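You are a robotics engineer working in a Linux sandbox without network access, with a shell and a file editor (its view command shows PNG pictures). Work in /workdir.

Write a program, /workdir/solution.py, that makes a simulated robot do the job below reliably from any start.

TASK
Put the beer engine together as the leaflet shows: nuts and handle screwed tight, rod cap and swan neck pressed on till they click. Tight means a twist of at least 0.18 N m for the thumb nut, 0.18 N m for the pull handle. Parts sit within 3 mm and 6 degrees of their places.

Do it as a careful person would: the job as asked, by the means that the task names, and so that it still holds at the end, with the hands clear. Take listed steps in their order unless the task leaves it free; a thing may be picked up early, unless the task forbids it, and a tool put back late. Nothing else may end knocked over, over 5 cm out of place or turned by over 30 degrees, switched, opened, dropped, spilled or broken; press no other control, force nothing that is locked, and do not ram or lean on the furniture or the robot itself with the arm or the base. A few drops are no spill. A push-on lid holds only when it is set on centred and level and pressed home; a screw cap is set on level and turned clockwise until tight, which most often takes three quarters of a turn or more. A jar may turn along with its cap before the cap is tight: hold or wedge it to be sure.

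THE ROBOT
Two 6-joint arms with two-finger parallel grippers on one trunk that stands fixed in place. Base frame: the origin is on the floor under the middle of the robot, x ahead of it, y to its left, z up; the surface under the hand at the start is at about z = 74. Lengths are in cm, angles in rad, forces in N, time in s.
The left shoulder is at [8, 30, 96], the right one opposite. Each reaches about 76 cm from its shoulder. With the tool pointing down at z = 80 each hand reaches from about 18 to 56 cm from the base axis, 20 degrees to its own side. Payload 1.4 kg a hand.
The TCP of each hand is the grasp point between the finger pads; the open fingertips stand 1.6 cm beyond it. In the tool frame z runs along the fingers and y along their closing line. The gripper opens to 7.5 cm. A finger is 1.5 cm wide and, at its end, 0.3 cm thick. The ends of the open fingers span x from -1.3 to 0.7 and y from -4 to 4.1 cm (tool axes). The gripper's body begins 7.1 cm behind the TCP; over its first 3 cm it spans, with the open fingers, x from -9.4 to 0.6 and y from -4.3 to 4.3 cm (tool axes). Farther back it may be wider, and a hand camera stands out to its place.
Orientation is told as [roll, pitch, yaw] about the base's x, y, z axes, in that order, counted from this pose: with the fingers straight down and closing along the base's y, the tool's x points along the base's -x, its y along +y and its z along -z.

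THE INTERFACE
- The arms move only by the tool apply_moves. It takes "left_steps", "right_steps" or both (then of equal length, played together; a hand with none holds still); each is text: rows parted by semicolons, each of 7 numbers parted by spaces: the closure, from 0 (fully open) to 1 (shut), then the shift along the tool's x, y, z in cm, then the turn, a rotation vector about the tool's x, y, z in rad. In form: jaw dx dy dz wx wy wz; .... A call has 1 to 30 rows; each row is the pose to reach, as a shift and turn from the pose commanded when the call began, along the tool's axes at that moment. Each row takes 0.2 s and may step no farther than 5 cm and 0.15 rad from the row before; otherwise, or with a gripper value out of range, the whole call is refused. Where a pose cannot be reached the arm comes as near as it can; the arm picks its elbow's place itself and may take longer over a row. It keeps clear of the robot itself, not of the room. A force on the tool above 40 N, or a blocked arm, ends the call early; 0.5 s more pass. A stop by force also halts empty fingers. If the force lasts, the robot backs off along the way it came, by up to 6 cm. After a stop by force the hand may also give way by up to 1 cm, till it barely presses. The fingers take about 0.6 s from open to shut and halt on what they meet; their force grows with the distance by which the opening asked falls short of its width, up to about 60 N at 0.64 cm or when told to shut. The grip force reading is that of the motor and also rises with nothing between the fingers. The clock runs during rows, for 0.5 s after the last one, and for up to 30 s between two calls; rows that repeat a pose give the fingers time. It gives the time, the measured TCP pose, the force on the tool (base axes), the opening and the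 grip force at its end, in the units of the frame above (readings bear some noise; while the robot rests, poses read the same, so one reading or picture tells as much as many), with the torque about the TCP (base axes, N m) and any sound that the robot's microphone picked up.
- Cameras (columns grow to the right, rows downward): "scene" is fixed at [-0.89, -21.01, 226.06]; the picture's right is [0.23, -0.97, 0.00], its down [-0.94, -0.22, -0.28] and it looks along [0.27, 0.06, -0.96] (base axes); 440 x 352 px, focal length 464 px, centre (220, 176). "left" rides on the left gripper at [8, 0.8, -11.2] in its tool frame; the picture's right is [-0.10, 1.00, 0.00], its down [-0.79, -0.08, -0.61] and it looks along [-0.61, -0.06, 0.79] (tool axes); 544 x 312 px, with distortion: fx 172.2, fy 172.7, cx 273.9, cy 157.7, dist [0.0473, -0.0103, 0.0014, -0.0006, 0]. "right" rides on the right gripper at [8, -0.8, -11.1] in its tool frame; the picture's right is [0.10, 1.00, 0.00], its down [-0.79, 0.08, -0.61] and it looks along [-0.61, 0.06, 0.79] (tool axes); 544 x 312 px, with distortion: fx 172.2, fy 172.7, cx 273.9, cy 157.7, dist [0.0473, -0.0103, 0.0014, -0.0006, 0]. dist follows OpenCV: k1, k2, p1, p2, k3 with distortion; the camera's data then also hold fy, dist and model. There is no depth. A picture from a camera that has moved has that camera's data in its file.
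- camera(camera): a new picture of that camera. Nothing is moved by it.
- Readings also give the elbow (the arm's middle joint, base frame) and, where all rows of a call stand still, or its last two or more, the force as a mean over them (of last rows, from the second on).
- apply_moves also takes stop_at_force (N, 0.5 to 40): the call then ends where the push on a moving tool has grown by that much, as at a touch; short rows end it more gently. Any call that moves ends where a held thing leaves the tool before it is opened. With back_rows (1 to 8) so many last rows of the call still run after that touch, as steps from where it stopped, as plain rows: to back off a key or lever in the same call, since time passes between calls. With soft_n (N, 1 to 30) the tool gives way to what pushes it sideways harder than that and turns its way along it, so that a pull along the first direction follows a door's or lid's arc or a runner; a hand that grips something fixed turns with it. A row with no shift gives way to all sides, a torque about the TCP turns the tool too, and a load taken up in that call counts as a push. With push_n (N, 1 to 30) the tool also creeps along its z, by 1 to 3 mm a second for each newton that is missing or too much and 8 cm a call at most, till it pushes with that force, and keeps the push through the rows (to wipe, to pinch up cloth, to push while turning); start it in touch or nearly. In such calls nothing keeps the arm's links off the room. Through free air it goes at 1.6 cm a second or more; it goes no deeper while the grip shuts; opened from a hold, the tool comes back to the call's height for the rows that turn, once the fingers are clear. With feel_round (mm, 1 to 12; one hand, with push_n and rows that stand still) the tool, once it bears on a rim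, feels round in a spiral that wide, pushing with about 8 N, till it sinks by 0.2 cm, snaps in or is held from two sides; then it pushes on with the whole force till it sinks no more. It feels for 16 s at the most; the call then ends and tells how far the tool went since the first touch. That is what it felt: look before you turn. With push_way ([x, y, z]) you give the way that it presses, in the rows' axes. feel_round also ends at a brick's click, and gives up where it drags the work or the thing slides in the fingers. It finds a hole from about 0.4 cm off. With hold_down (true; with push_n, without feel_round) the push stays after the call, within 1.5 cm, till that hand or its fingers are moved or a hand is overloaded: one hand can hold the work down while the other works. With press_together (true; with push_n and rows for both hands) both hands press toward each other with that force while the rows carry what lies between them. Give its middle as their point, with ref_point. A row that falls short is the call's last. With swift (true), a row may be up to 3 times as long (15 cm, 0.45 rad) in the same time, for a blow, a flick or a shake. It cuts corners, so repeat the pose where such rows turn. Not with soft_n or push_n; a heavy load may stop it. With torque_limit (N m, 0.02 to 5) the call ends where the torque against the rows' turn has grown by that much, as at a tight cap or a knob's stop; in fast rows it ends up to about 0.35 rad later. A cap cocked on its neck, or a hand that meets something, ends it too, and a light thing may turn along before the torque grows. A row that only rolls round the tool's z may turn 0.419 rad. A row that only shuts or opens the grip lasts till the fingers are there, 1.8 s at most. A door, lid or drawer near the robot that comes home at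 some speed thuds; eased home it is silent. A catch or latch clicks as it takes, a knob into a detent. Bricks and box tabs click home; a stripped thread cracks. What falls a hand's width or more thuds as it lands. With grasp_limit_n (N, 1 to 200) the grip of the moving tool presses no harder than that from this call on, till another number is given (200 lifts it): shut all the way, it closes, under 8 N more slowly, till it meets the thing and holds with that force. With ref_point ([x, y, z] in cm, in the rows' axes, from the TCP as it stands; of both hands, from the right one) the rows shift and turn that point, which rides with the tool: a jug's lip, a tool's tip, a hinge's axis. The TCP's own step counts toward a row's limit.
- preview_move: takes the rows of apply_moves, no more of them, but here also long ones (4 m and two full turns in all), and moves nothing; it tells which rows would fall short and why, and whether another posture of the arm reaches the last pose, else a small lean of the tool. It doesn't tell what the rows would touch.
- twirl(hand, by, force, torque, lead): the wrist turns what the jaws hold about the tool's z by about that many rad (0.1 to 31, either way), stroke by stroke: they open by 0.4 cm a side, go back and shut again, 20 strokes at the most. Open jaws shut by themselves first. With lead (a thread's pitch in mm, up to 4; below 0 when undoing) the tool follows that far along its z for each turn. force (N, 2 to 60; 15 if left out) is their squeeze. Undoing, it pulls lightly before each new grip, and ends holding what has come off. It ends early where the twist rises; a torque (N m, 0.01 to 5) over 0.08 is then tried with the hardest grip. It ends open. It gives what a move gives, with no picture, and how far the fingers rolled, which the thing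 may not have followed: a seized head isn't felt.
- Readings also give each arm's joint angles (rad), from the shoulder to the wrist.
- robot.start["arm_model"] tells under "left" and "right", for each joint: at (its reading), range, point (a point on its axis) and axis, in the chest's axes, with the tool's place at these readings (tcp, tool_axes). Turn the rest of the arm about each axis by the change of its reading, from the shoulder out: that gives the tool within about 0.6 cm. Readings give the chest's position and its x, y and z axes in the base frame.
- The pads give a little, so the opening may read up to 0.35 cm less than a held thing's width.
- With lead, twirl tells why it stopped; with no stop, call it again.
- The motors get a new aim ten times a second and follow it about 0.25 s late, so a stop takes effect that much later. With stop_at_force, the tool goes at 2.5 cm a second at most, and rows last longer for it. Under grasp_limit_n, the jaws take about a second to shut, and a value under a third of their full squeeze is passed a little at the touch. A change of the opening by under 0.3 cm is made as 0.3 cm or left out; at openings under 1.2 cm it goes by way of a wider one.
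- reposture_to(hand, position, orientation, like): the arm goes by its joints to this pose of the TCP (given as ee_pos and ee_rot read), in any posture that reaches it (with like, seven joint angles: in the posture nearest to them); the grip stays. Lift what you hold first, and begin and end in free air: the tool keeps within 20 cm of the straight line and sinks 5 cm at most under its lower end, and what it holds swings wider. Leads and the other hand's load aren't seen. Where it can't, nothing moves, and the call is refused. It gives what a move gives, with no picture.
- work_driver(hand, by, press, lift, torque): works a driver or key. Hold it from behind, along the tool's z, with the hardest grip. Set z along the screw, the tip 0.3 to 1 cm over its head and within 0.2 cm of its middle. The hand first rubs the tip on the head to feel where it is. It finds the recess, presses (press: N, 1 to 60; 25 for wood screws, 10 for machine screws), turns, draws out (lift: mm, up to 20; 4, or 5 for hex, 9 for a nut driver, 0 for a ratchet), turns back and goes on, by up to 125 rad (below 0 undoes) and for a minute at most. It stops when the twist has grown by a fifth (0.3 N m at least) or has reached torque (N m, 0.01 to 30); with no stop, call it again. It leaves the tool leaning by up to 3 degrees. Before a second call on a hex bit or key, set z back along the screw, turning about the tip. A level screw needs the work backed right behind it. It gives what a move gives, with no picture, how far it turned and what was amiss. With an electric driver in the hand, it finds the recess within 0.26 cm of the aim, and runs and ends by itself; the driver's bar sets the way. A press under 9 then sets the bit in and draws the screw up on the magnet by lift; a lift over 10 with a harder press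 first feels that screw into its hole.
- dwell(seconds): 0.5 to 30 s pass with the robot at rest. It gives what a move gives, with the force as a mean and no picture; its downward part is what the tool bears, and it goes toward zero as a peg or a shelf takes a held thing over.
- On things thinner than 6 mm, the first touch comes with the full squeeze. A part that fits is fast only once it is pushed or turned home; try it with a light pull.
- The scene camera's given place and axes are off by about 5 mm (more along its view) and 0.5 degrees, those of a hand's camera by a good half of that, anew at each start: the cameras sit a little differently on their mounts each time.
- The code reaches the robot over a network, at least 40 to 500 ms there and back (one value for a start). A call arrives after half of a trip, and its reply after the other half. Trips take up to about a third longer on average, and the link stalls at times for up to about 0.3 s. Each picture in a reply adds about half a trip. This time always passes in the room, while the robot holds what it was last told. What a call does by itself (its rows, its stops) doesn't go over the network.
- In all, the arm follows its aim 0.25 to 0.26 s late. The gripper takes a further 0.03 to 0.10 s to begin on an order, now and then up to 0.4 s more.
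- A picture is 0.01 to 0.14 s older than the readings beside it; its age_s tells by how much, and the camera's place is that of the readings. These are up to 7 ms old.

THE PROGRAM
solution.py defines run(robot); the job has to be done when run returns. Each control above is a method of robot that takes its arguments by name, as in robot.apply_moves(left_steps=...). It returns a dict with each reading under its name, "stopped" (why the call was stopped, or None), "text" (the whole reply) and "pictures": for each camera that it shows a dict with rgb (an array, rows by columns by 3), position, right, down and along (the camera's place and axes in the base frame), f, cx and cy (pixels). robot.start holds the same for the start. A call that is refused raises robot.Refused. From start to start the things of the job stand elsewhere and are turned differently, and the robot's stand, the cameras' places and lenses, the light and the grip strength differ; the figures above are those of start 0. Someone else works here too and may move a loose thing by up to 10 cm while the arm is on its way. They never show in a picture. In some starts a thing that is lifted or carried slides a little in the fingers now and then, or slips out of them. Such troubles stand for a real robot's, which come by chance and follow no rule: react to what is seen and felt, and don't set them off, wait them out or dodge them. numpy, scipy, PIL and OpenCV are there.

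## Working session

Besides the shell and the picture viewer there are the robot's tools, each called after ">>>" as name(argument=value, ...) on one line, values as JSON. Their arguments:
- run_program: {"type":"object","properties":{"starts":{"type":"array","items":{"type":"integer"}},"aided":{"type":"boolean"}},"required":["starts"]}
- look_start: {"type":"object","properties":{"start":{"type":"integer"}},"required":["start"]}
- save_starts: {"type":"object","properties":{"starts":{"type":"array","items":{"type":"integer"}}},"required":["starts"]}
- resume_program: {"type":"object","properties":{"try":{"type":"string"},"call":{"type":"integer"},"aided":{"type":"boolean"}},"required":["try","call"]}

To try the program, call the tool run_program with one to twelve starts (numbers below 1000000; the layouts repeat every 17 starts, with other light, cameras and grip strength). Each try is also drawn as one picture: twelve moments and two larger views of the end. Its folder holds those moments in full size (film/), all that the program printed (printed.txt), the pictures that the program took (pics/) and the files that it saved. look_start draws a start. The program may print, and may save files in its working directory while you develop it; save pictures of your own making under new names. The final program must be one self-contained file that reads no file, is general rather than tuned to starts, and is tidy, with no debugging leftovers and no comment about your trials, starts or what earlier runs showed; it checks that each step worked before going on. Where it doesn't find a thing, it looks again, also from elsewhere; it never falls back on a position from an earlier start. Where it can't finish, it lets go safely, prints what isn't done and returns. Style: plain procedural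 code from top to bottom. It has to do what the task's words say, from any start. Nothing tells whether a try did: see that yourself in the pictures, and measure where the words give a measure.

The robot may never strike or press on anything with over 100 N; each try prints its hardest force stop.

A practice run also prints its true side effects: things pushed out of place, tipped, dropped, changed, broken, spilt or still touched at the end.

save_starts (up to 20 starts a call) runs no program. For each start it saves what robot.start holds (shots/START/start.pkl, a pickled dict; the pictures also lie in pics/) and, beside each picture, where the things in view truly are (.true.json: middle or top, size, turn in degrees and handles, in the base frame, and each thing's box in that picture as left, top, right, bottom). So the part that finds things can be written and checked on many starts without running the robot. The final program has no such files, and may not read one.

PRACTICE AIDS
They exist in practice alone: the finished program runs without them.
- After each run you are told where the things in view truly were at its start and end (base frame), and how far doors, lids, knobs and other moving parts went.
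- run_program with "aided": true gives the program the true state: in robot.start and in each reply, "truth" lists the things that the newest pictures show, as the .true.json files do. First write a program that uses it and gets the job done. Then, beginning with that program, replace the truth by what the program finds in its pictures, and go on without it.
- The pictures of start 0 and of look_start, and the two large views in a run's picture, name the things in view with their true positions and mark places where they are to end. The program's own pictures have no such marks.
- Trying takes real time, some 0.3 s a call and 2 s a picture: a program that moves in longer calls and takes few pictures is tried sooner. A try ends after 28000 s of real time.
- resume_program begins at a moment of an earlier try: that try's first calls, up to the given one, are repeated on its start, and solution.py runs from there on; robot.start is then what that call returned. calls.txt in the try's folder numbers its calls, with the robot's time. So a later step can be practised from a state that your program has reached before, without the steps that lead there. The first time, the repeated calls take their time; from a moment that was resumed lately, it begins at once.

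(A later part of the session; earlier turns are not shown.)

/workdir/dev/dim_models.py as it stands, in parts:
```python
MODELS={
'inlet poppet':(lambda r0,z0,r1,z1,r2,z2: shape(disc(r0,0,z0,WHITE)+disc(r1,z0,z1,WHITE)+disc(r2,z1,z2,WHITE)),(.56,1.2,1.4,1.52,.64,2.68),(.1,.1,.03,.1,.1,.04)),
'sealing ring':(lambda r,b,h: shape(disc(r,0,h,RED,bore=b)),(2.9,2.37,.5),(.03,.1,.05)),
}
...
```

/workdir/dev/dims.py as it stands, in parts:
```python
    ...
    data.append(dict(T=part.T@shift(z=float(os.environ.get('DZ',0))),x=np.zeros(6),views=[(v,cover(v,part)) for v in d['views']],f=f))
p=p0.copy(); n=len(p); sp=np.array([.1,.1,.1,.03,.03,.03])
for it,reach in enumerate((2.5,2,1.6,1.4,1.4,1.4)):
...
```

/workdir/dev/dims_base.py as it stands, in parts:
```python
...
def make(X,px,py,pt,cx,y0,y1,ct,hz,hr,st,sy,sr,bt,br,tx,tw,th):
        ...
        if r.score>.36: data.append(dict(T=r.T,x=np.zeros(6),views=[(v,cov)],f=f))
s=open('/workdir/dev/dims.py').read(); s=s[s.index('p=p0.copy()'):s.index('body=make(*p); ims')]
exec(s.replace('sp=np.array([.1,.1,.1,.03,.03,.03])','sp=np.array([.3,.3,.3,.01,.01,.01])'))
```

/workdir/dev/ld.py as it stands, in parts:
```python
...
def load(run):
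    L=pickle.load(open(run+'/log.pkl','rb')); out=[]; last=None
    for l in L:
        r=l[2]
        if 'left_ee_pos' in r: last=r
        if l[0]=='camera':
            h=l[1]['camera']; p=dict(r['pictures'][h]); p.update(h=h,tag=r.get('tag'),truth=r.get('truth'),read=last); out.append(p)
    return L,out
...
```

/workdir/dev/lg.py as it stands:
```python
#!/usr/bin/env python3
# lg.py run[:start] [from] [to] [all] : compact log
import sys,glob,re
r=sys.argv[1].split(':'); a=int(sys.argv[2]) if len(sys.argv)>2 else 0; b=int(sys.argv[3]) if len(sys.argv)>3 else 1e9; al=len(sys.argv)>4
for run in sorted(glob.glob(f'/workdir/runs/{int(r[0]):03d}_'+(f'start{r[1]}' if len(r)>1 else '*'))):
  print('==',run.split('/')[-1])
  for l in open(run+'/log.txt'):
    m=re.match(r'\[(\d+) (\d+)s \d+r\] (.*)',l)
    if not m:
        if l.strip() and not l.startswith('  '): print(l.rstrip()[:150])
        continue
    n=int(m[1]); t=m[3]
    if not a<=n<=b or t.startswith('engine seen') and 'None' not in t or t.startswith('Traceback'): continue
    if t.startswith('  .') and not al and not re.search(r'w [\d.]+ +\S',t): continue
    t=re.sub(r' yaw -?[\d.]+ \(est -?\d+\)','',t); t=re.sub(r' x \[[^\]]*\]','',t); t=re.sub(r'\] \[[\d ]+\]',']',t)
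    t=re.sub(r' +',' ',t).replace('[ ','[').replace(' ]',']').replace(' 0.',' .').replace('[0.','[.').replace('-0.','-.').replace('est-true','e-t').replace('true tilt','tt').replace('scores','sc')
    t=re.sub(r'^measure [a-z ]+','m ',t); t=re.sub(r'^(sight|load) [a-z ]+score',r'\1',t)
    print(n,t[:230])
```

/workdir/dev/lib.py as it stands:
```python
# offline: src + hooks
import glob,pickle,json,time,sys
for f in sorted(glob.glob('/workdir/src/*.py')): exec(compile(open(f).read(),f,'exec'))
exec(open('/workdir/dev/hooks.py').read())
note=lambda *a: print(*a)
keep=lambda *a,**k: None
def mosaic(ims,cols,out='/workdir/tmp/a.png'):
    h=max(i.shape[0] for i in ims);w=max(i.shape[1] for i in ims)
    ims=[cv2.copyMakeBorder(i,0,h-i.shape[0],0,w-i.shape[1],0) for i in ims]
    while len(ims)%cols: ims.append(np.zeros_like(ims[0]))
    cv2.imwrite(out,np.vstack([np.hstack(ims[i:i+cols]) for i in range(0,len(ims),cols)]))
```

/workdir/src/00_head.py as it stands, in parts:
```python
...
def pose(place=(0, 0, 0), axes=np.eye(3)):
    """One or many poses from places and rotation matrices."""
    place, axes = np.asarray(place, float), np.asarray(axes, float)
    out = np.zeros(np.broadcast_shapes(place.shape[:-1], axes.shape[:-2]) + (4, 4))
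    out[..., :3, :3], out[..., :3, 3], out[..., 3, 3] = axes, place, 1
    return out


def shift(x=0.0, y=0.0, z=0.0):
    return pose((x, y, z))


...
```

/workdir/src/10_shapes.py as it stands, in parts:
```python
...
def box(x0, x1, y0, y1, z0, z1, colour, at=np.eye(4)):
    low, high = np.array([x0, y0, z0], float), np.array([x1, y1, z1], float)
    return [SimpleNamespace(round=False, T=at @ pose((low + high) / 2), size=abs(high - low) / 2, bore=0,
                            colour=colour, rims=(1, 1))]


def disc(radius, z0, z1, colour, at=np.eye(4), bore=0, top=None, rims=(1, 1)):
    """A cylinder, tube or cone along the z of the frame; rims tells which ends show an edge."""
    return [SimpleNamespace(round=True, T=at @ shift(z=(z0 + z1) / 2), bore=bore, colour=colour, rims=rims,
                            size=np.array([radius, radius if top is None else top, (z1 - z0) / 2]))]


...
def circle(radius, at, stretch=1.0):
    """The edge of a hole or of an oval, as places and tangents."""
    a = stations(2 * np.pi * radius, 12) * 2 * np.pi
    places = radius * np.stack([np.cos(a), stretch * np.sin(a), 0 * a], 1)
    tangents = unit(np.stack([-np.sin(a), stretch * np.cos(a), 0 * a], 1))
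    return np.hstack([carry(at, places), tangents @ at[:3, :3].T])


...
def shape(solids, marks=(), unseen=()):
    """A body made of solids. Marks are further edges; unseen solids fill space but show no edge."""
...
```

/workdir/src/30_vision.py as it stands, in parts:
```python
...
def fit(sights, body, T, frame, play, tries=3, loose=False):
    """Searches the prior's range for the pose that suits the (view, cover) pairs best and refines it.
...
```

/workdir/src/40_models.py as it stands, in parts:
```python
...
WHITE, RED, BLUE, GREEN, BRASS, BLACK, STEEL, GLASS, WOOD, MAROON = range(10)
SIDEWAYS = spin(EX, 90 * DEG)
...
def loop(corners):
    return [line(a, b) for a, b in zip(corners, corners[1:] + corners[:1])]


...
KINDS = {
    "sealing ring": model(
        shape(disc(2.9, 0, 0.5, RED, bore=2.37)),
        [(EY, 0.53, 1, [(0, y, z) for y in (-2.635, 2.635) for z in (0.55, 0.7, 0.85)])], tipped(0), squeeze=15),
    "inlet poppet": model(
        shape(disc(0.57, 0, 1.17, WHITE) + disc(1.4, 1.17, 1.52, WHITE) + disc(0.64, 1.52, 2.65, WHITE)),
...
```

```bash
cd /workdir && python3 dev/lg.py 34 | cut -c1-200
```

```text
== 034_start9
684  . r 2 at [1.01 -.53 15.96] F [-1 0 15] w 1.76 heard: snap
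687 m [-.02 .13 14.68] z[.6 -.1] yaw150.3 sc [.48 .19 .21 .46 .24 .3] e-t [.34 .29 -.06] tt 1 z [88.6, 90.5] | sup [-.01 .05 3.84] z[.3 .] yaw89.4
692 CHECK rod cap [-.06 .08 14.67] z[.4 .1] yaw150.3 sc [.36 .32] e-t [.38 .33 -.08] tt 0 z [88.7, 90.5]
692 PLAN pivot pin right score .32 final True width 1.64 tilt 30 az 0 G [.95 . 6.46]
694 sight .34 [81] stand [-.01 -.04 .02] e-t [. .02 .] tt 90 z [76.0, 77.6]
696 sight .30 [75] stand [-.06 -.09 .07] e-t [.03 .04 .] tt 90 z [76.0, 77.6]
698 sight .12 [75] stand [-.05 -.08 .06] e-t [.02 .03 .] tt 90 z [76.0, 77.6]
702 load .25 [47] e-t [.14 -.14 .16] tt 89 z [78.1, 79.8]
706 INHAND pivot pin [.16 .01 .02] [-.1 3. .1]
706 m [8.44 -3.79 14.45] z[.5 -57.2] yaw94.2 sc [.45 .41 .35 .36] e-t [.16 .19 .01] tt 90 z [87.7, 89.4] 
709 m [8.32 -2.19 14.65] z[.2 -57.3] yaw60.1 sc [.46 .46 .31 .4] e-t [.16 .23 .05] tt 93 z [87.7, 89.6] 
712 m [8.53 -2.28 14.72] z[.1 -57.3] yaw94.1 sc [.47 .44 .35 .42] e-t [.07 .23 -.04] tt 93 z [87.8, 89.7] 
716 m [8.59 -1.41 14.6] z[. -57.3] yaw85.4 sc [.47 .33 .33 .3] e-t [.14 .18 -.03] tt 93 z [87.8, 89.7] 
730 m [8.51 2.26 14.71] z[.2 -57.3] yaw91.8 sc [.5 .31 .32 .18] e-t [.21 .16 -.02] tt 90 z [87.9, 89.6] 
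730 SEATED pivot pin .13 [8.51 2.26 14.71] z[.2 -57.3] yaw91.8
735 CHECK pivot pin [8.49 2.3 14.64] z[. -57.3] yaw91.7 sc [.34 .39] e-t [.25 .19 -.08] tt 90 z [87.9, 89.6]
735 PLAN drip catcher left score .57 final True width 5.6 tilt 56 az -83 G [2.5 . 2.48]
737 sight .51 [56] stand [-.09 -.3 .24] e-t [.04 .13 .] tt 0 z [74.0, 76.0]
739 sight .39 [104] stand [-.09 -.41 .05] e-t [.04 .18 .] tt 0 z [74.0, 76.0]
741 sight .32 [99] stand [-.09 -.42 .04] e-t [.04 .18 .] tt 0 z [74.0, 76.0]
745 load .37 [98] e-t [.05 -.07 .07] tt 1 z [76.1, 78.3]
749 INHAND drip catcher [.06 -.04 .7] [.2 4.5 -1.1]
749 m [-11.26 .15 4.49] z[4.5 -9.] yaw-.1 sc [.35 .61 .49 .28] e-t [.22 .37 -.45] tt 10 z [78.4, 81.4] 
752 m [-11.1 -.25 3.61] z[.4 -9.9] yaw-.1 sc [.41 .62 .5 .24] e-t [.3 .28 -.43] tt 11 z [77.2, 80.9] 
755 m [-11.4 -.14 3.32] z[-.1 -9.8] yaw-.0 sc [.4 .62 .52 .23] e-t [.32 .19 -.42] tt 11 z [76.9, 80.6] 
759 m [-11.15 . 2.75] z[-.7 -9.8] yaw-.1 sc [.36 .66 .52 .22] e-t [.26 .15 -.39] tt 12 z [76.3, 80.0] 
759 SEATED drip catcher .2 [-11.15 . 2.75] z[-.7 -9.8] yaw-.1
764 CHECK drip catcher [-11.17 -.04 2.07] z[-. -5.8] yaw-.1 sc [.26 .31] e-t [.09 .26 -.16] tt 0 z [76.2, 78.2]
764 PLAN swan neck left score 1.10 final True width .98 tilt 65 az -15 G [-.19 -.69 8.61]
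766 sight .48 [208] stand [-.51 -.64 .06] e-t [.22 .28 .] tt 3 z [74.2, 91.1]
768 sight .24 [201] stand [-.43 -.69 -.] e-t [.19 .29 .] tt 3 z [74.2, 91.1]
770 sight .14 [192] stand [-.39 -.7 -.04] e-t [.17 .3 .] tt 3 z [74.2, 91.1]
774 load .22 [158] e-t [.06 .06 .04] tt 2 z [78.0, 94.8]
779 INHAND swan neck [.36 . .15] [-.4 -.6 -1.1]
779 m [-4.3 -.49 13.62] z[-.7 -1.3] yaw0.1 sc [.44 .21 .3 .46 .23 .57] e-t [.35 .45 -.28] tt 1 z [87.8, 104.4] | sup [.01 .02 9.78] z[-.1 -.] yaw0.0
782 m [-4.69 -.46 12.76] z[-.1 .2] yaw-.0 sc [.44 .22 .12 .49 .2 .58] e-t [.3 .56 -.3] tt 1 z [87.0, 103.7] | sup [-.02 .04 9.74] z[-.1 -.] yaw-.1
785 m [-4.48 .02 12.64] z[-.2 .1] yaw-.1 sc [.44 .21 .15 .48 .2 .59] e-t [.38 .56 -.33] tt 1 z [86.9, 103.6] | sup [-.04 .05 9.73] z[-.1 -.] yaw-.1
788 m [-4.65 -.04 12.4] z[-. .1] yaw-.0 sc [.44 .24 .18 .49 .17 .6] e-t [.31 .5 -.36] tt 1 z [86.7, 103.4] | sup [-.04 .06 9.73] z[-.1 -.1] yaw-.1
793 m [-4.78 .02 12.22] z[.6 -.3] yaw0.5 sc [.45 .27 .15 .49 .25 .6] e-t [.27 .54 .1] tt 1 z [86.1, 102.8] | sup [-.03 .05 9.73] z[-. -.1] yaw-.1
796 m [-4.91 -.17 12.55] z[.8 1.2] yaw-.2 sc [.43 .28 .18 .5 .22 .58] e-t [.15 .54 .04] tt 1 z [86.4, 103.1] | sup [-.03 .05 9.75] z[-. -.1] yaw-.2
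799 m [-4.56 .49 12.74] z[-.9 -2.] yaw0.4 sc [.42 .23 .16 .49 .24 .57] e-t [.22 .45 -.08] tt 0 z [86.6, 103.3] | sup [-.05 .06 9.74] z[. -.1] yaw-.2
805 m [-4.76 .03 12.08] z[.5 .3] yaw-.2 sc [.43 .25 .19 .5 .26 .59] e-t [.21 .54 .26] tt 2 z [85.8, 102.4] | sup [-.09 .09 9.74] z[.1 -.1] yaw-.3
816 m [-4.76 .15 11.21] z[.3 .3] yaw0.6 sc [.43 .28 .27 .47 .21 .6] e-t [.19 .47 .27] tt 2 z [84.9, 101.5] | sup [-.08 .07 9.72] z[.2 -.3] yaw-.6
816 SEATED swan neck .67 [-4.76 .15 11.21] z[.3 .3] yaw0.6
819  . l 2 at [-5.04 -.81 18.53] F [-8 3 16] w .9 heard: snap
822 m [-4.79 -.02 11.05] z[.1 -.6] yaw-.2 sc [.41 .27 .29 .44 .3 .59] e-t [.23 .53 .3] tt 0 z [84.8, 101.3] | sup [-.08 .07 9.7] z[.1 -.3] yaw-.7
827 CHECK swan neck [-4.82 -.28 10.79] z[.7 .8] yaw-.4 sc [.29 .33] e-t [.18 .47 .07] tt 0 z [84.8, 101.3]
827 PLAN pump clip right score .58 final True width .36 tilt 70 az 86 G [-.87 -3.02 6.25]
829 sight .43 [27] stand [-.01 .04 .02] e-t [. -.02 .] tt 0 z [74.0, 82.4]
831 sight .37 [142] stand [.09 .06 -.28] e-t [-.04 -.03 .] tt 0 z [74.0, 82.4]
833 sight .34 [139] stand [.1 .07 -.25] e-t [-.04 -.03 .] tt 0 z [74.0, 82.4]
837 load .36 [126] e-t [-.02 -.16 -.21] tt 2 z [76.0, 84.5]
841 engine seen right None
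841 engine seen left None
841 INHAND pump clip [-.21 .05 .26] [.1 -1.3 .5]
841 m [8.22 -.02 20.36] z[.4 -9.] yaw-.2 sc [. .34 .2 .1 .27 .12] e-t [.18 .54 .23] tt 9 z [93.5, 102.7] | sup [8.52 .01 13.56] z[. -.] yaw-.3
844 m [8.67 -.01 19.02] z[-.9 -9.4] yaw-.2 sc [.16 .34 .39 .12 .24 .13] e-t [.16 .38 .18] tt 10 z [92.2, 101.5] | sup [8.49 .07 13.55] z[.1 -.] yaw-.5
847 m [8.56 .12 19.53] z[-.6 -9.8] yaw0.0 sc [.11 .34 .37 .11 .25 .13] e-t [.17 .46 .18] tt 10 z [92.6, 102.0] | sup [8.49 .05 13.55] z[. -.1] yaw-.8
850 m [8.51 . 19.46] z[.1 -10.2] yaw-.1 sc [.15 .34 .34 .13 .27 .13] e-t [.12 .57 .2] tt 10 z [92.5, 101.8] | sup [8.49 .01 13.57] z[. -.1] yaw-.9
854 m [8.58 -.08 18.81] z[-3.3 -10.2] yaw-.5 sc [.4 .35 .39 .17 .24 .12] e-t [.14 .73 .34] tt 10 z [91.8, 101.1] | sup [8.51 .03 13.59] z[-. -.1] yaw-.7
859 m [8.39 -.08 17.86] z[-.2 -9.7] yaw-.1 sc [.48 .32 .18 .19 .27 .14] e-t [.17 .71 .31] tt 10 z [90.8, 100.1] | sup [8.53 .05 13.57] z[-. -.1] yaw-.5
862 m [8.46 .03 17.91] z[-.2 -10.1] yaw0.1 sc [.47 .33 .22 .21 .29 .15] e-t [.15 .73 .45] tt 10 z [90.8, 100.1] | sup [8.55 .06 13.56] z[-. -.1] yaw-.4
868 m [8.5 .1 17.73] z[-. -11.] yaw0.7 sc [.4 .36 .19 .23 .3 .15] e-t [.17 .77 .45] tt 11 z [90.5, 100.0] | sup [8.56 .08 13.57] z[-. -.1] yaw-.3
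871 m [8.52 .08 17.98] z[-.2 -10.1] yaw0.3 sc [.47 .37 .27 .21 .29 .14] e-t [.11 .78 .42] tt 10 z [90.8, 100.3] | sup [8.58 .11 13.59] z[-.1 -.1] yaw-.0
876 m [8.65 .16 16.69] z[-1.4 -10.6] yaw-.4 sc [.41 .43 .31 .21 .27 .09] e-t [.25 .53 .01] tt 10 z [89.8, 99.3] | sup [8.58 .09 13.57] z[-. -.] yaw-.2
884 m [8.6 .13 16.71] z[-1.4 -10.6] yaw-.3 sc [.3 .44 .37 .19 .25 .1] e-t [.22 .78 .14] tt 11 z [89.7, 99.4] | sup [8.59 .08 13.58] z[-. -.1] yaw-.3
892 m [8.38 .15 16.7] z[2.5 -10.2] yaw0.5 sc [.37 .38 .32 .22 .27 .11] e-t [.16 .71 .13] tt 12 z [89.6, 99.5] | sup [8.59 .08 13.62] z[-.1 -.1] yaw-.3
901 m [8.55 .11 16.7] z[-1.2 -10.2] yaw-.0 sc [.31 .43 .33 .22 .24 .1] e-t [.22 .72 .14] tt 11 z [89.7, 99.4] | sup [8.59 .07 13.61] z[-.1 -.1] yaw-.4
<run_path>.Trouble: the pump clip does not go home
```

```bash
cd /workdir && python3 - <<'E'
import glob,cv2,numpy as np
fs=sorted(glob.glob('runs/034_start9/snaps/*.jpg'))
pick=[739,745,749,759,764,768,774,788,822,827,831,837,859,892]
tiles=[]
for f in fs:
    if int(f.split('/')[-1][:4]) in pick:
        im=cv2.imread(f); tiles+=[im[:,i:i+360] for i in range(0,im.shape[1],360)]
while len(tiles)%5: tiles.append(0*tiles[0])
cv2.imwrite('tmp/a.png',np.vstack([np.hstack(tiles[i:i+5]) for i in range(0,len(tiles),5)]))
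import json
for t in json.load(open('shots/9/pics/000_scene.true.json'))['things'] if isinstance(json.load(open('shots/9/pics/000_scene.true.json')),dict) else json.load(open('shots/9/pics/000_scene.true.json')):
    if t['name'] in('drip catcher','swan neck','pump clip','pull handle','pivot pin'): print({k:v for k,v in t.items() if k!='box'})
E
```

```text
{'name': 'pivot pin', 'centre': [50.8, -31.0, 76.8], 'size': [1.8, 1.6, 6.2], 'yaw': -109.0, 'tilt': 90, 'foot_top_z': [76.0, 77.6]}
{'name': 'drip catcher', 'centre': [44.6, 11.4, 75.0], 'size': [10.0, 5.6, 2.0], 'yaw': 104.0, 'tilt': 0, 'foot_top_z': [74.0, 76.0]}
{'name': 'pump clip', 'centre': [61.0, -53.8, 78.2], 'size': [7.0, 4.7, 8.4], 'yaw': -145.0, 'tilt': 0, 'foot_top_z': [74.0, 82.4]}
{'name': 'swan neck', 'centre': [63.2, 30.1, 82.6], 'size': [8.0, 1.8, 16.6], 'yaw': -85.0, 'tilt': 3, 'foot_top_z': [74.2, 91.1]}
{'name': 'pull handle', 'centre': [51.9, -37.7, 85.5], 'size': [3.7, 3.7, 19.0], 'yaw': -109.0, 'tilt': 0, 'foot_top_z': [76.0, 95.0]}
```

View /workdir/tmp/a.png

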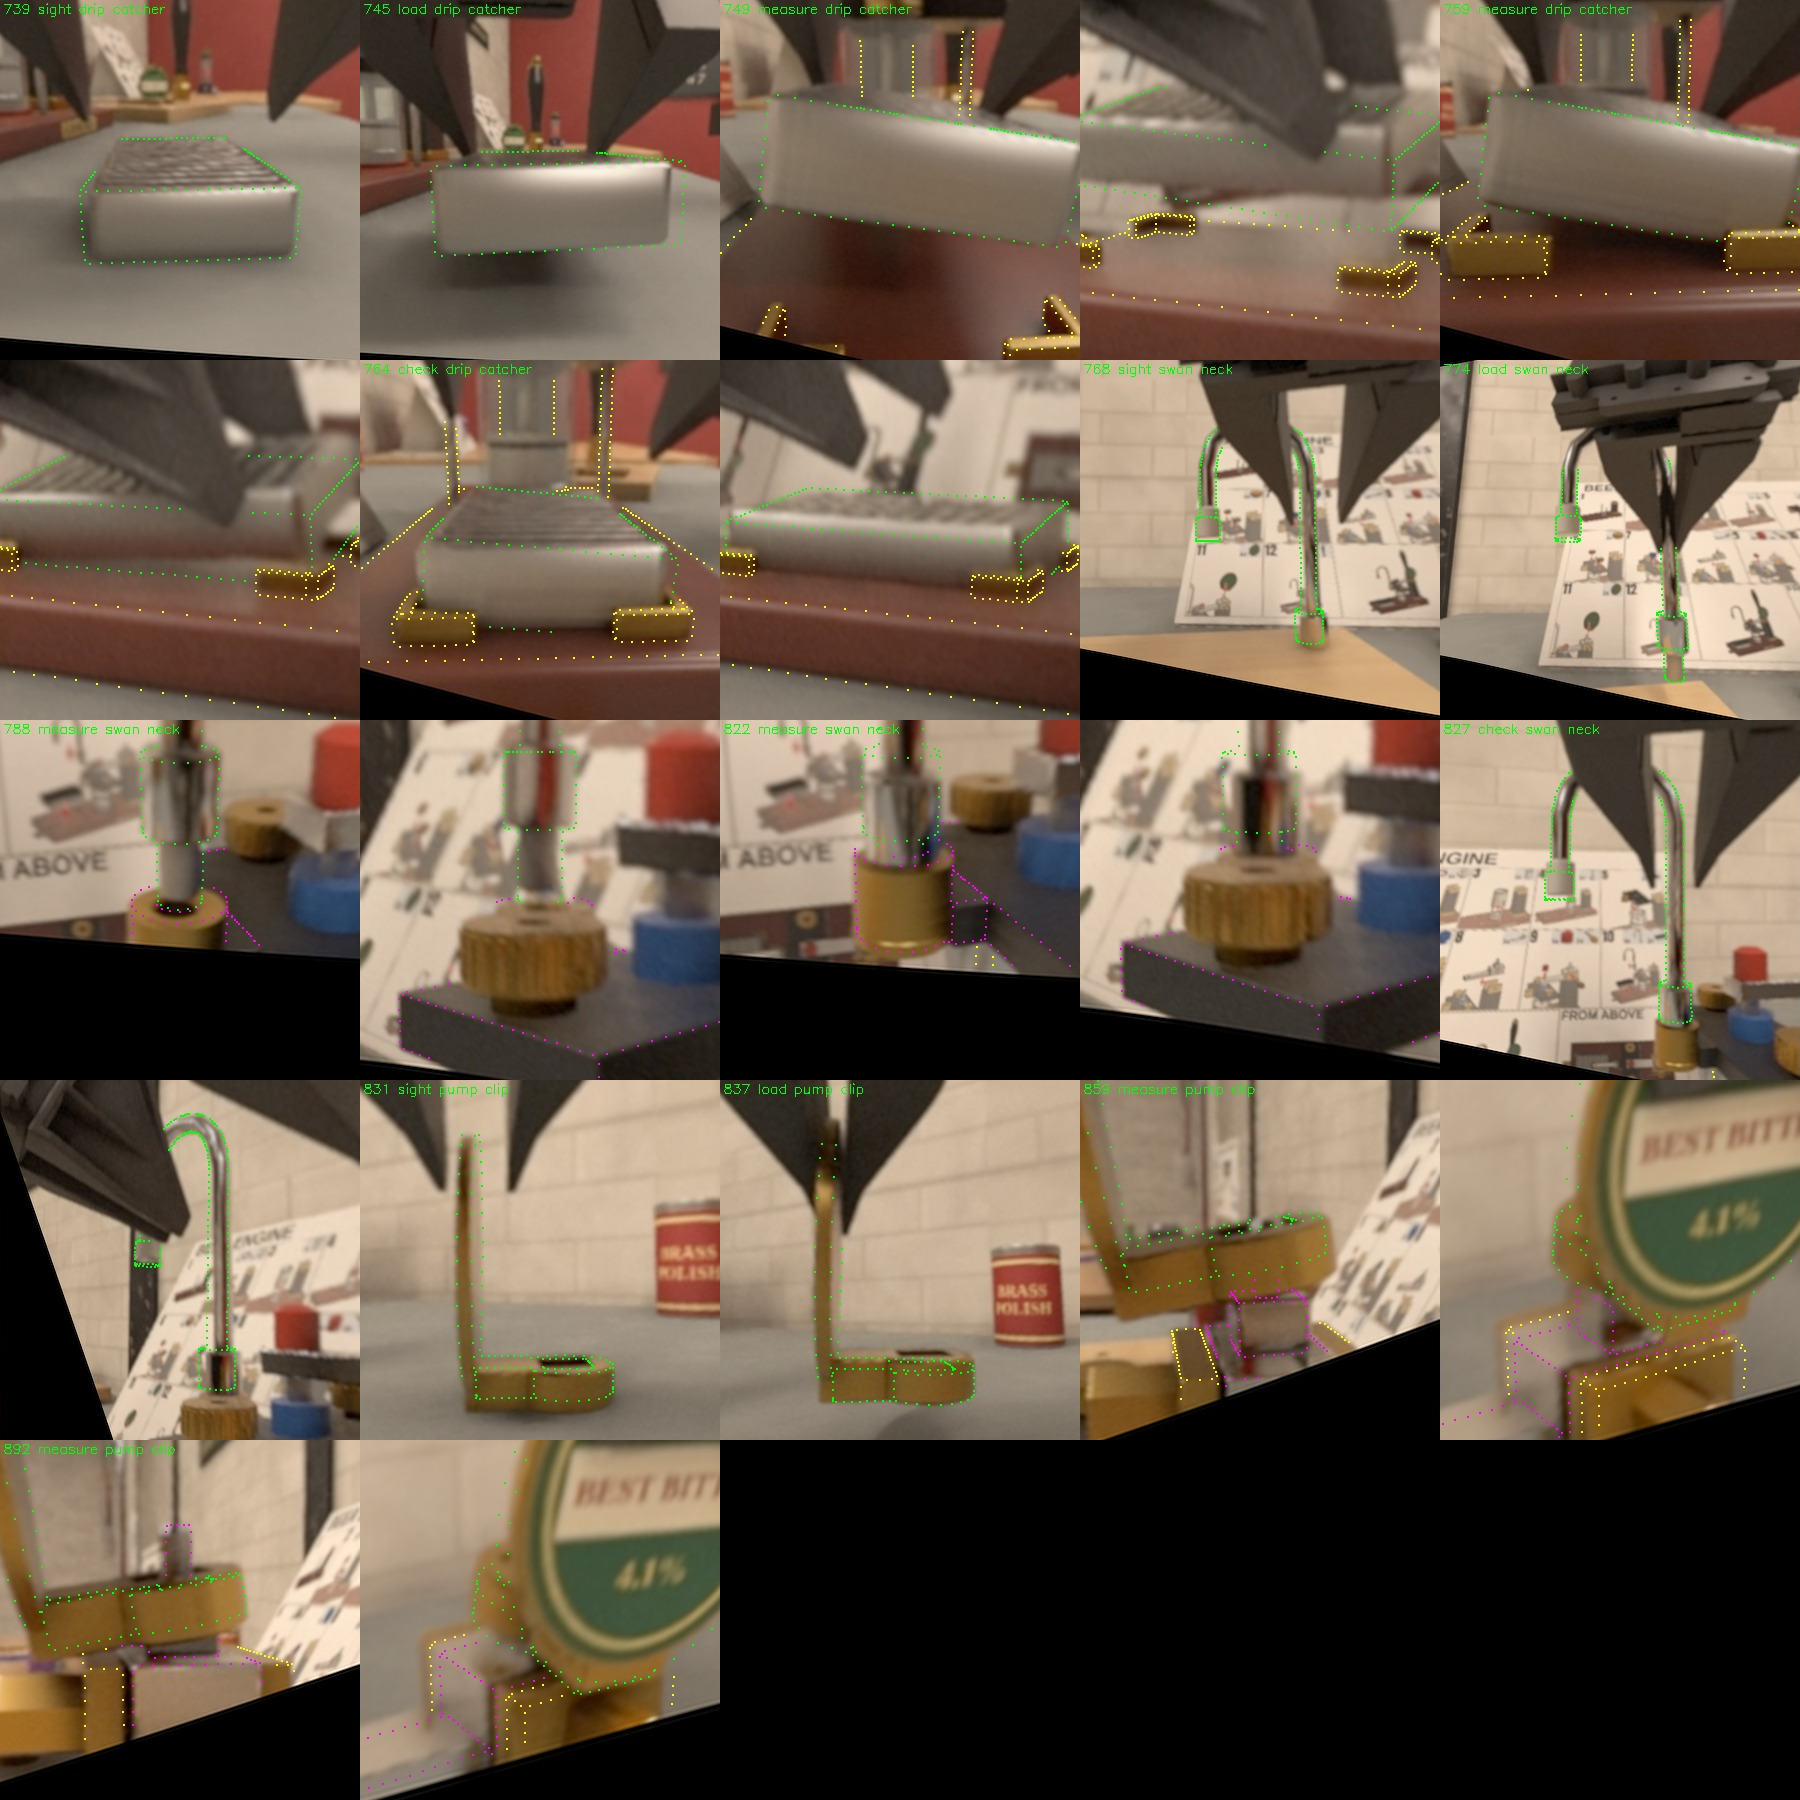

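```bash
cd /workdir && cat src/10_shapes.py | sed -n 1,100p
```

```text
# ---------------------------------------------------------------- solids

def box(x0, x1, y0, y1, z0, z1, colour, at=np.eye(4)):
    low, high = np.array([x0, y0, z0], float), np.array([x1, y1, z1], float)
    return [SimpleNamespace(round=False, T=at @ pose((low + high) / 2), size=abs(high - low) / 2, bore=0,
                            colour=colour, rims=(1, 1))]


def disc(radius, z0, z1, colour, at=np.eye(4), bore=0, top=None, rims=(1, 1)):
    """A cylinder, tube or cone along the z of the frame; rims tells which ends show an edge."""
    return [SimpleNamespace(round=True, T=at @ shift(z=(z0 + z1) / 2), bore=bore, colour=colour, rims=rims,
                            size=np.array([radius, radius if top is None else top, (z1 - z0) / 2]))]


def lathe(profile, colour):
    """A smooth body of revolution through (radius, z) pairs."""
    return [solid for (r0, z0), (r1, z1) in zip(profile, profile[1:])
            for solid in disc(r0, z0, z1, colour, top=r1, rims=(0, 0))]


def pipe(points, radius, colour):
    points = np.array(points, float)
    return [solid for a, b in zip(points, points[1:])
            for solid in disc(radius, 0, length(b - a), colour, pose(a, upright_to(b - a)), rims=(0, 0))]


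def circle(radius, at, stretch=1.0):
    """The edge of a hole or of an oval, as places and tangents."""
    a = stations(2 * np.pi * radius, 12) * 2 * np.pi
    places = radius * np.stack([np.cos(a), stretch * np.sin(a), 0 * a], 1)
    tangents = unit(np.stack([-np.sin(a), stretch * np.cos(a), 0 * a], 1))
    return np.hstack([carry(at, places), tangents @ at[:3, :3].T])


def line(a, b):
    a, b = np.array(a, float), np.array(b, float)
    places = a + np.outer(stations(length(b - a), 1), b - a)
    return np.hstack([places, np.tile(unit(b - a), (len(places), 1))])


def stations(span, least):
    """Evenly spread shares of a span, a few millimetres apart."""
    n = max(least, int(round(span / (0.2 + span / 70))))
    return (np.arange(n) + 0.5) / n


def solid_edges(s):
    if s.round:
        return [circle(r, s.T @ shift(z=side * s.size[2]))
                for side, outer, shown in zip((-1, 1), s.size, s.rims) if shown for r in (outer, s.bore) if r]
    corners = np.array([(x, y, z) for x in (-1, 1) for y in (-1, 1) for z in (-1, 1)])
    world = carry(s.T, corners * s.size)
    return [line(world[i], world[j]) for i in range(8) for j in range(i) if i ^ j in (1, 2, 4)]


def solid_flanks(s):
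    """Stations along the axis of a round solid: place, axis, radius and taper."""
    share = stations(2 * s.size[2], 1)
    places = carry(s.T, np.outer(2 * share - 1, EZ) * s.size[2])
    radii = s.size[0] + share * (s.size[1] - s.size[0])
    taper = (s.size[1] - s.size[0]) / (2 * s.size[2])
    return np.column_stack([places, np.tile(s.T[:3, 2], (len(share), 1)), radii, 0 * share + taper])


def shape(solids, marks=(), unseen=()):
    """A body made of solids. Marks are further edges; unseen solids fill space but show no edge."""
    edges = [e for s in solids for e in solid_edges(s)] + list(marks)
    flanks = [solid_flanks(s) for s in solids if s.round]
    every = list(solids) + list(unseen)
    return SimpleNamespace(
        edges=np.vstack(edges + [np.zeros((0, 6))]), flanks=np.vstack(flanks + [np.zeros((0, 8))]),
        T=np.array([s.T for s in every]), size=np.array([s.size for s in every]),
        bore=np.array([s.bore for s in every], float), round=np.array([s.round for s in every]),
        colour=np.array([s.colour for s in every]))


def gather(placed):
    """The solids of several (shape, pose) pairs as one body without edges."""
    body = {k: np.concatenate([getattr(s, k) for s, _ in placed]) for k in ("size", "bore", "round", "colour")}
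    return SimpleNamespace(T=np.concatenate([T @ s.T for s, T in placed]), **body)


def subset(body, keep):
    return SimpleNamespace(**{k: getattr(body, k)[keep] for k in ("T", "size", "bore", "round", "colour")})


def distances(body, points):
    """Signed distance of each point (n x 3) from each solid, as solids x n."""
    q = np.abs((points.astype("f4") - body.T[:, None, :3, 3].astype("f4")) @ body.T[:, :3, :3].astype("f4"))
    size, is_round = body.size.astype("f4")[:, None], body.round[:, None]
    radial = np.hypot(q[..., 0], q[..., 1])
    bore = np.where(body.bore > 0, body.bore, -99).astype("f4")[:, None]
    a = np.where(is_round, radial - size[..., :2].max(-1), q[..., 0] - size[..., 0])
    b = np.where(is_round, bore - radial, q[..., 1] - size[..., 1])
    c = q[..., 2] - size[..., 2]
    outside = np.sqrt(np.maximum(a, 0) ** 2 + np.maximum(b, 0) ** 2 + np.maximum(c, 0) ** 2)
    return outside + np.minimum(np.maximum(np.maximum(a, b), c), 0)
```

```bash
cd /workdir && cat >> dev/dim_models.py <<'E'
def _clip(r,h,w,y0,y1,a,b,zc,s,ia,ib,tz):
    rims = [circle(a, shift(0, -y, zc) @ SIDEWAYS, b / a) for y in (y0, y1)] + [circle(ia, shift(0, -y1-.03, zc) @ SIDEWAYS, ib / ia)]
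    square = loop([(-s, -s, h), (s, -s, h), (s, s, h), (-s, s, h)])
    oval = [q for z, k in ((zc-.7, .92), (zc, .985), (zc+.7, .92)) for q in disc(k*a, y0+.02, y1-.02, BRASS, shift(z=z) @ SIDEWAYS)]
    return shape(disc(r, 0, h, BRASS) + box(-w, w, -y1, -1.1, 0, tz, BRASS), rims + square, oval)
MODELS['pump clip']=(_clip,(1.5,1.12,1,2.86,3.18,3.48,3.95,4.45,.79,3.2,3.65,1.12),(.05,.1,.1,.1,.05,.05,.15,.15,.1,.15,.15,.1))
MODELS['swan neck']=(MODELS['swan neck'][0],(.55,1.6,.86,3.42,.49,3.22,12.85,9.5,.76,8.1),MODELS['swan neck'][2])
MODELS['drip catcher']=(MODELS['drip catcher'][0],(5,2.8,1.97),(.1,.1,.1))
E
python3 - <<'E'
s=open('/workdir/dev/dims.py').read()
s=s.replace("p=p0.copy(); n=len(p)","""if os.environ.get('WIDE'):
    for D in data:
        r=fit(D['views'],make(*p0),D['T'],D['T']@pose(KINDS[name].middle),np.array([.2,.2,.25,.03,.03,.02]),10); D['T']=r.T; print(D['f'].split('/')[-1][:14],round(r.score,2),r.x[:6].round(1))
p=p0.copy(); n=len(p)""")
open('/workdir/dev/dims.py','w').write(s)
E
export OMP_NUM_THREADS=1; WIDE=1 DZ=-.25 python3 dev/dims.py 'pump clip' 034 | tail -3; cp tmp/a.png tmp/b.png;  WIDE=1 DZ=0 python3 dev/dims.py 'swan neck' 034 | tail -18; cp tmp/a.png tmp/c.png; WIDE=1 python3 dev/dims.py 'drip catcher' 034;python3 -c "
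import cv2,numpy as np
cv2.imwrite('/workdir/tmp/a.png',np.vstack([cv2.imread('/workdir/tmp/'+n+'.png')[:600] for n in 'bca']))"; python3 dev/dims.py 'pivot pin' 034 >/tmp/o.txt 2>&1 ; tail -1 /tmp/o.txt; python3 -c "
import cv2,numpy as np
cv2.imwrite('/workdir/tmp/d.png',cv2.imread('/workdir/tmp/a.png'))"; WIDE=1 python3 dev/dims.py 'drip catcher' 034 >/dev/null; python3 -c "
import cv2,numpy as np
cv2.imwrite('/workdir/tmp/a.png',np.vstack([cv2.imread('/workdir/tmp/'+n+'.png')[:600] for n in 'bca']))"
```

```text
score 0.355
score 0.375
17 r=1.51(1.50±0.02) h=1.13(1.12±0.01) w=1.00(1.00±0.02) y0=2.84(2.86±0.02) y1=3.19(3.18±0.02) a=3.42(3.48±0.02) b=3.95(3.95±0.03) zc=4.48(4.45±0.02) s=0.83(0.79±0.03) ia=3.20(3.20±0.01) ib=3.63(3.65±0.02) tz=1.13(1.12±0.01)
0766_v_sight_s 0.45 [ 0.1  0.1 -0.3  0.1 -0.1  0. ]
0768_v_sight_s 0.35 [ 0.3 -0.3 -0.  -0.5 -1.1 -0.1]
0770_v_sight_s 0.3 [ 1.5 -0.8  0.9 -0.6 -1.  -0.2]
0774_v_load_sw 0.27 [-0.2 -0.1 -0.2  0.1 -0.2 -0. ]
0827_v_check_s 0.31 [ 0.3 -0.3 -0.3 -0.5 -0.7 -0.1]
0779_v_measure 0.24 [-0.1 -0.1  0.6 -0.  -0.2  0.3]
0782_v_measure 0.25 [ 0.  -0.1  0.8 -0.  -0.1  0.1]
0785_v_measure 0.24 [-0.  -0.   0.8 -0.1 -0.1 -0.1]
0788_v_measure 0.24 [ 0.  -0.4  1.   0.4  0.2  0.4]
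0793_v_measure 0.26 [ 0.  -0.1  0.7 -0.1 -0.2 -0. ]
0796_v_measure 0.26 [-0.1 -0.1  0.2 -0.3  0.1 -0.4]
0799_v_measure 0.25 [ 0.1 -0.1 -0.2 -0.1 -0.   0.1]
0805_v_measure 0.28 [ 0.1  0.2 -0.3  0.5 -0.   0.3]
0816_v_measure 0.26 [ 0.1  0.1  0.4  0.2 -0.1  0.5]
0822_v_measure 0.28 [-0.  -0.1 -0.4  0.1  0.1 -0.3]
score 0.266
score 0.336
15 r0=0.49(0.55±0.01) z0=1.55(1.60±0.03) r1=0.87(0.86±0.01) z1=3.41(3.42±0.03) r=0.42(0.49±0.00) R=3.27(3.22±0.01) zb=12.79(12.85±0.04) zs=9.48(9.50±0.16) r2=0.76(0.76±0.01) ze=8.12(8.10±0.03)
0737_v_sight_d 0.52 [-0.  -0.  -0.1 -0.2  0.1 -0. ]
0739_v_sight_d 0.52 [ 0.  -0.4  0.1  0.5  0.2 -0. ]
0741_v_sight_d 0.5 [-0.8 -0.4 -0.   0.6  0.5  0. ]
0745_v_load_dr 0.61 [ 1.5  0.2 -2.  -0.6  2.7 -0.1]
0764_v_check_d 0.41 [ 0.3  0.1  0.4 -2.7 -0.2  0.1]
0749_v_measure 0.42 [ 0.4  0.  -0.1 -0.   0.   0.2]
0752_v_measure 0.37 [ 0.2 -0.  -0.1  0.   0.  -0.1]
0755_v_measure 0.44 [-0.1  0.6  1.6 -0.  -2.8 -0.5]
0759_v_measure 0.41 [ 0.4 -0.8 -0.1 -0.  -0.   0.5]
score 0.453
score 0.473
9 a=4.95(5.00±0.02) b=2.80(2.80±0.01) h=1.97(1.97±0.01)
10 r=0.40(0.39±0.02) z0=4.34(4.35±0.05) r1=0.81(0.86±0.01) z1=6.17(6.17±0.04)
```

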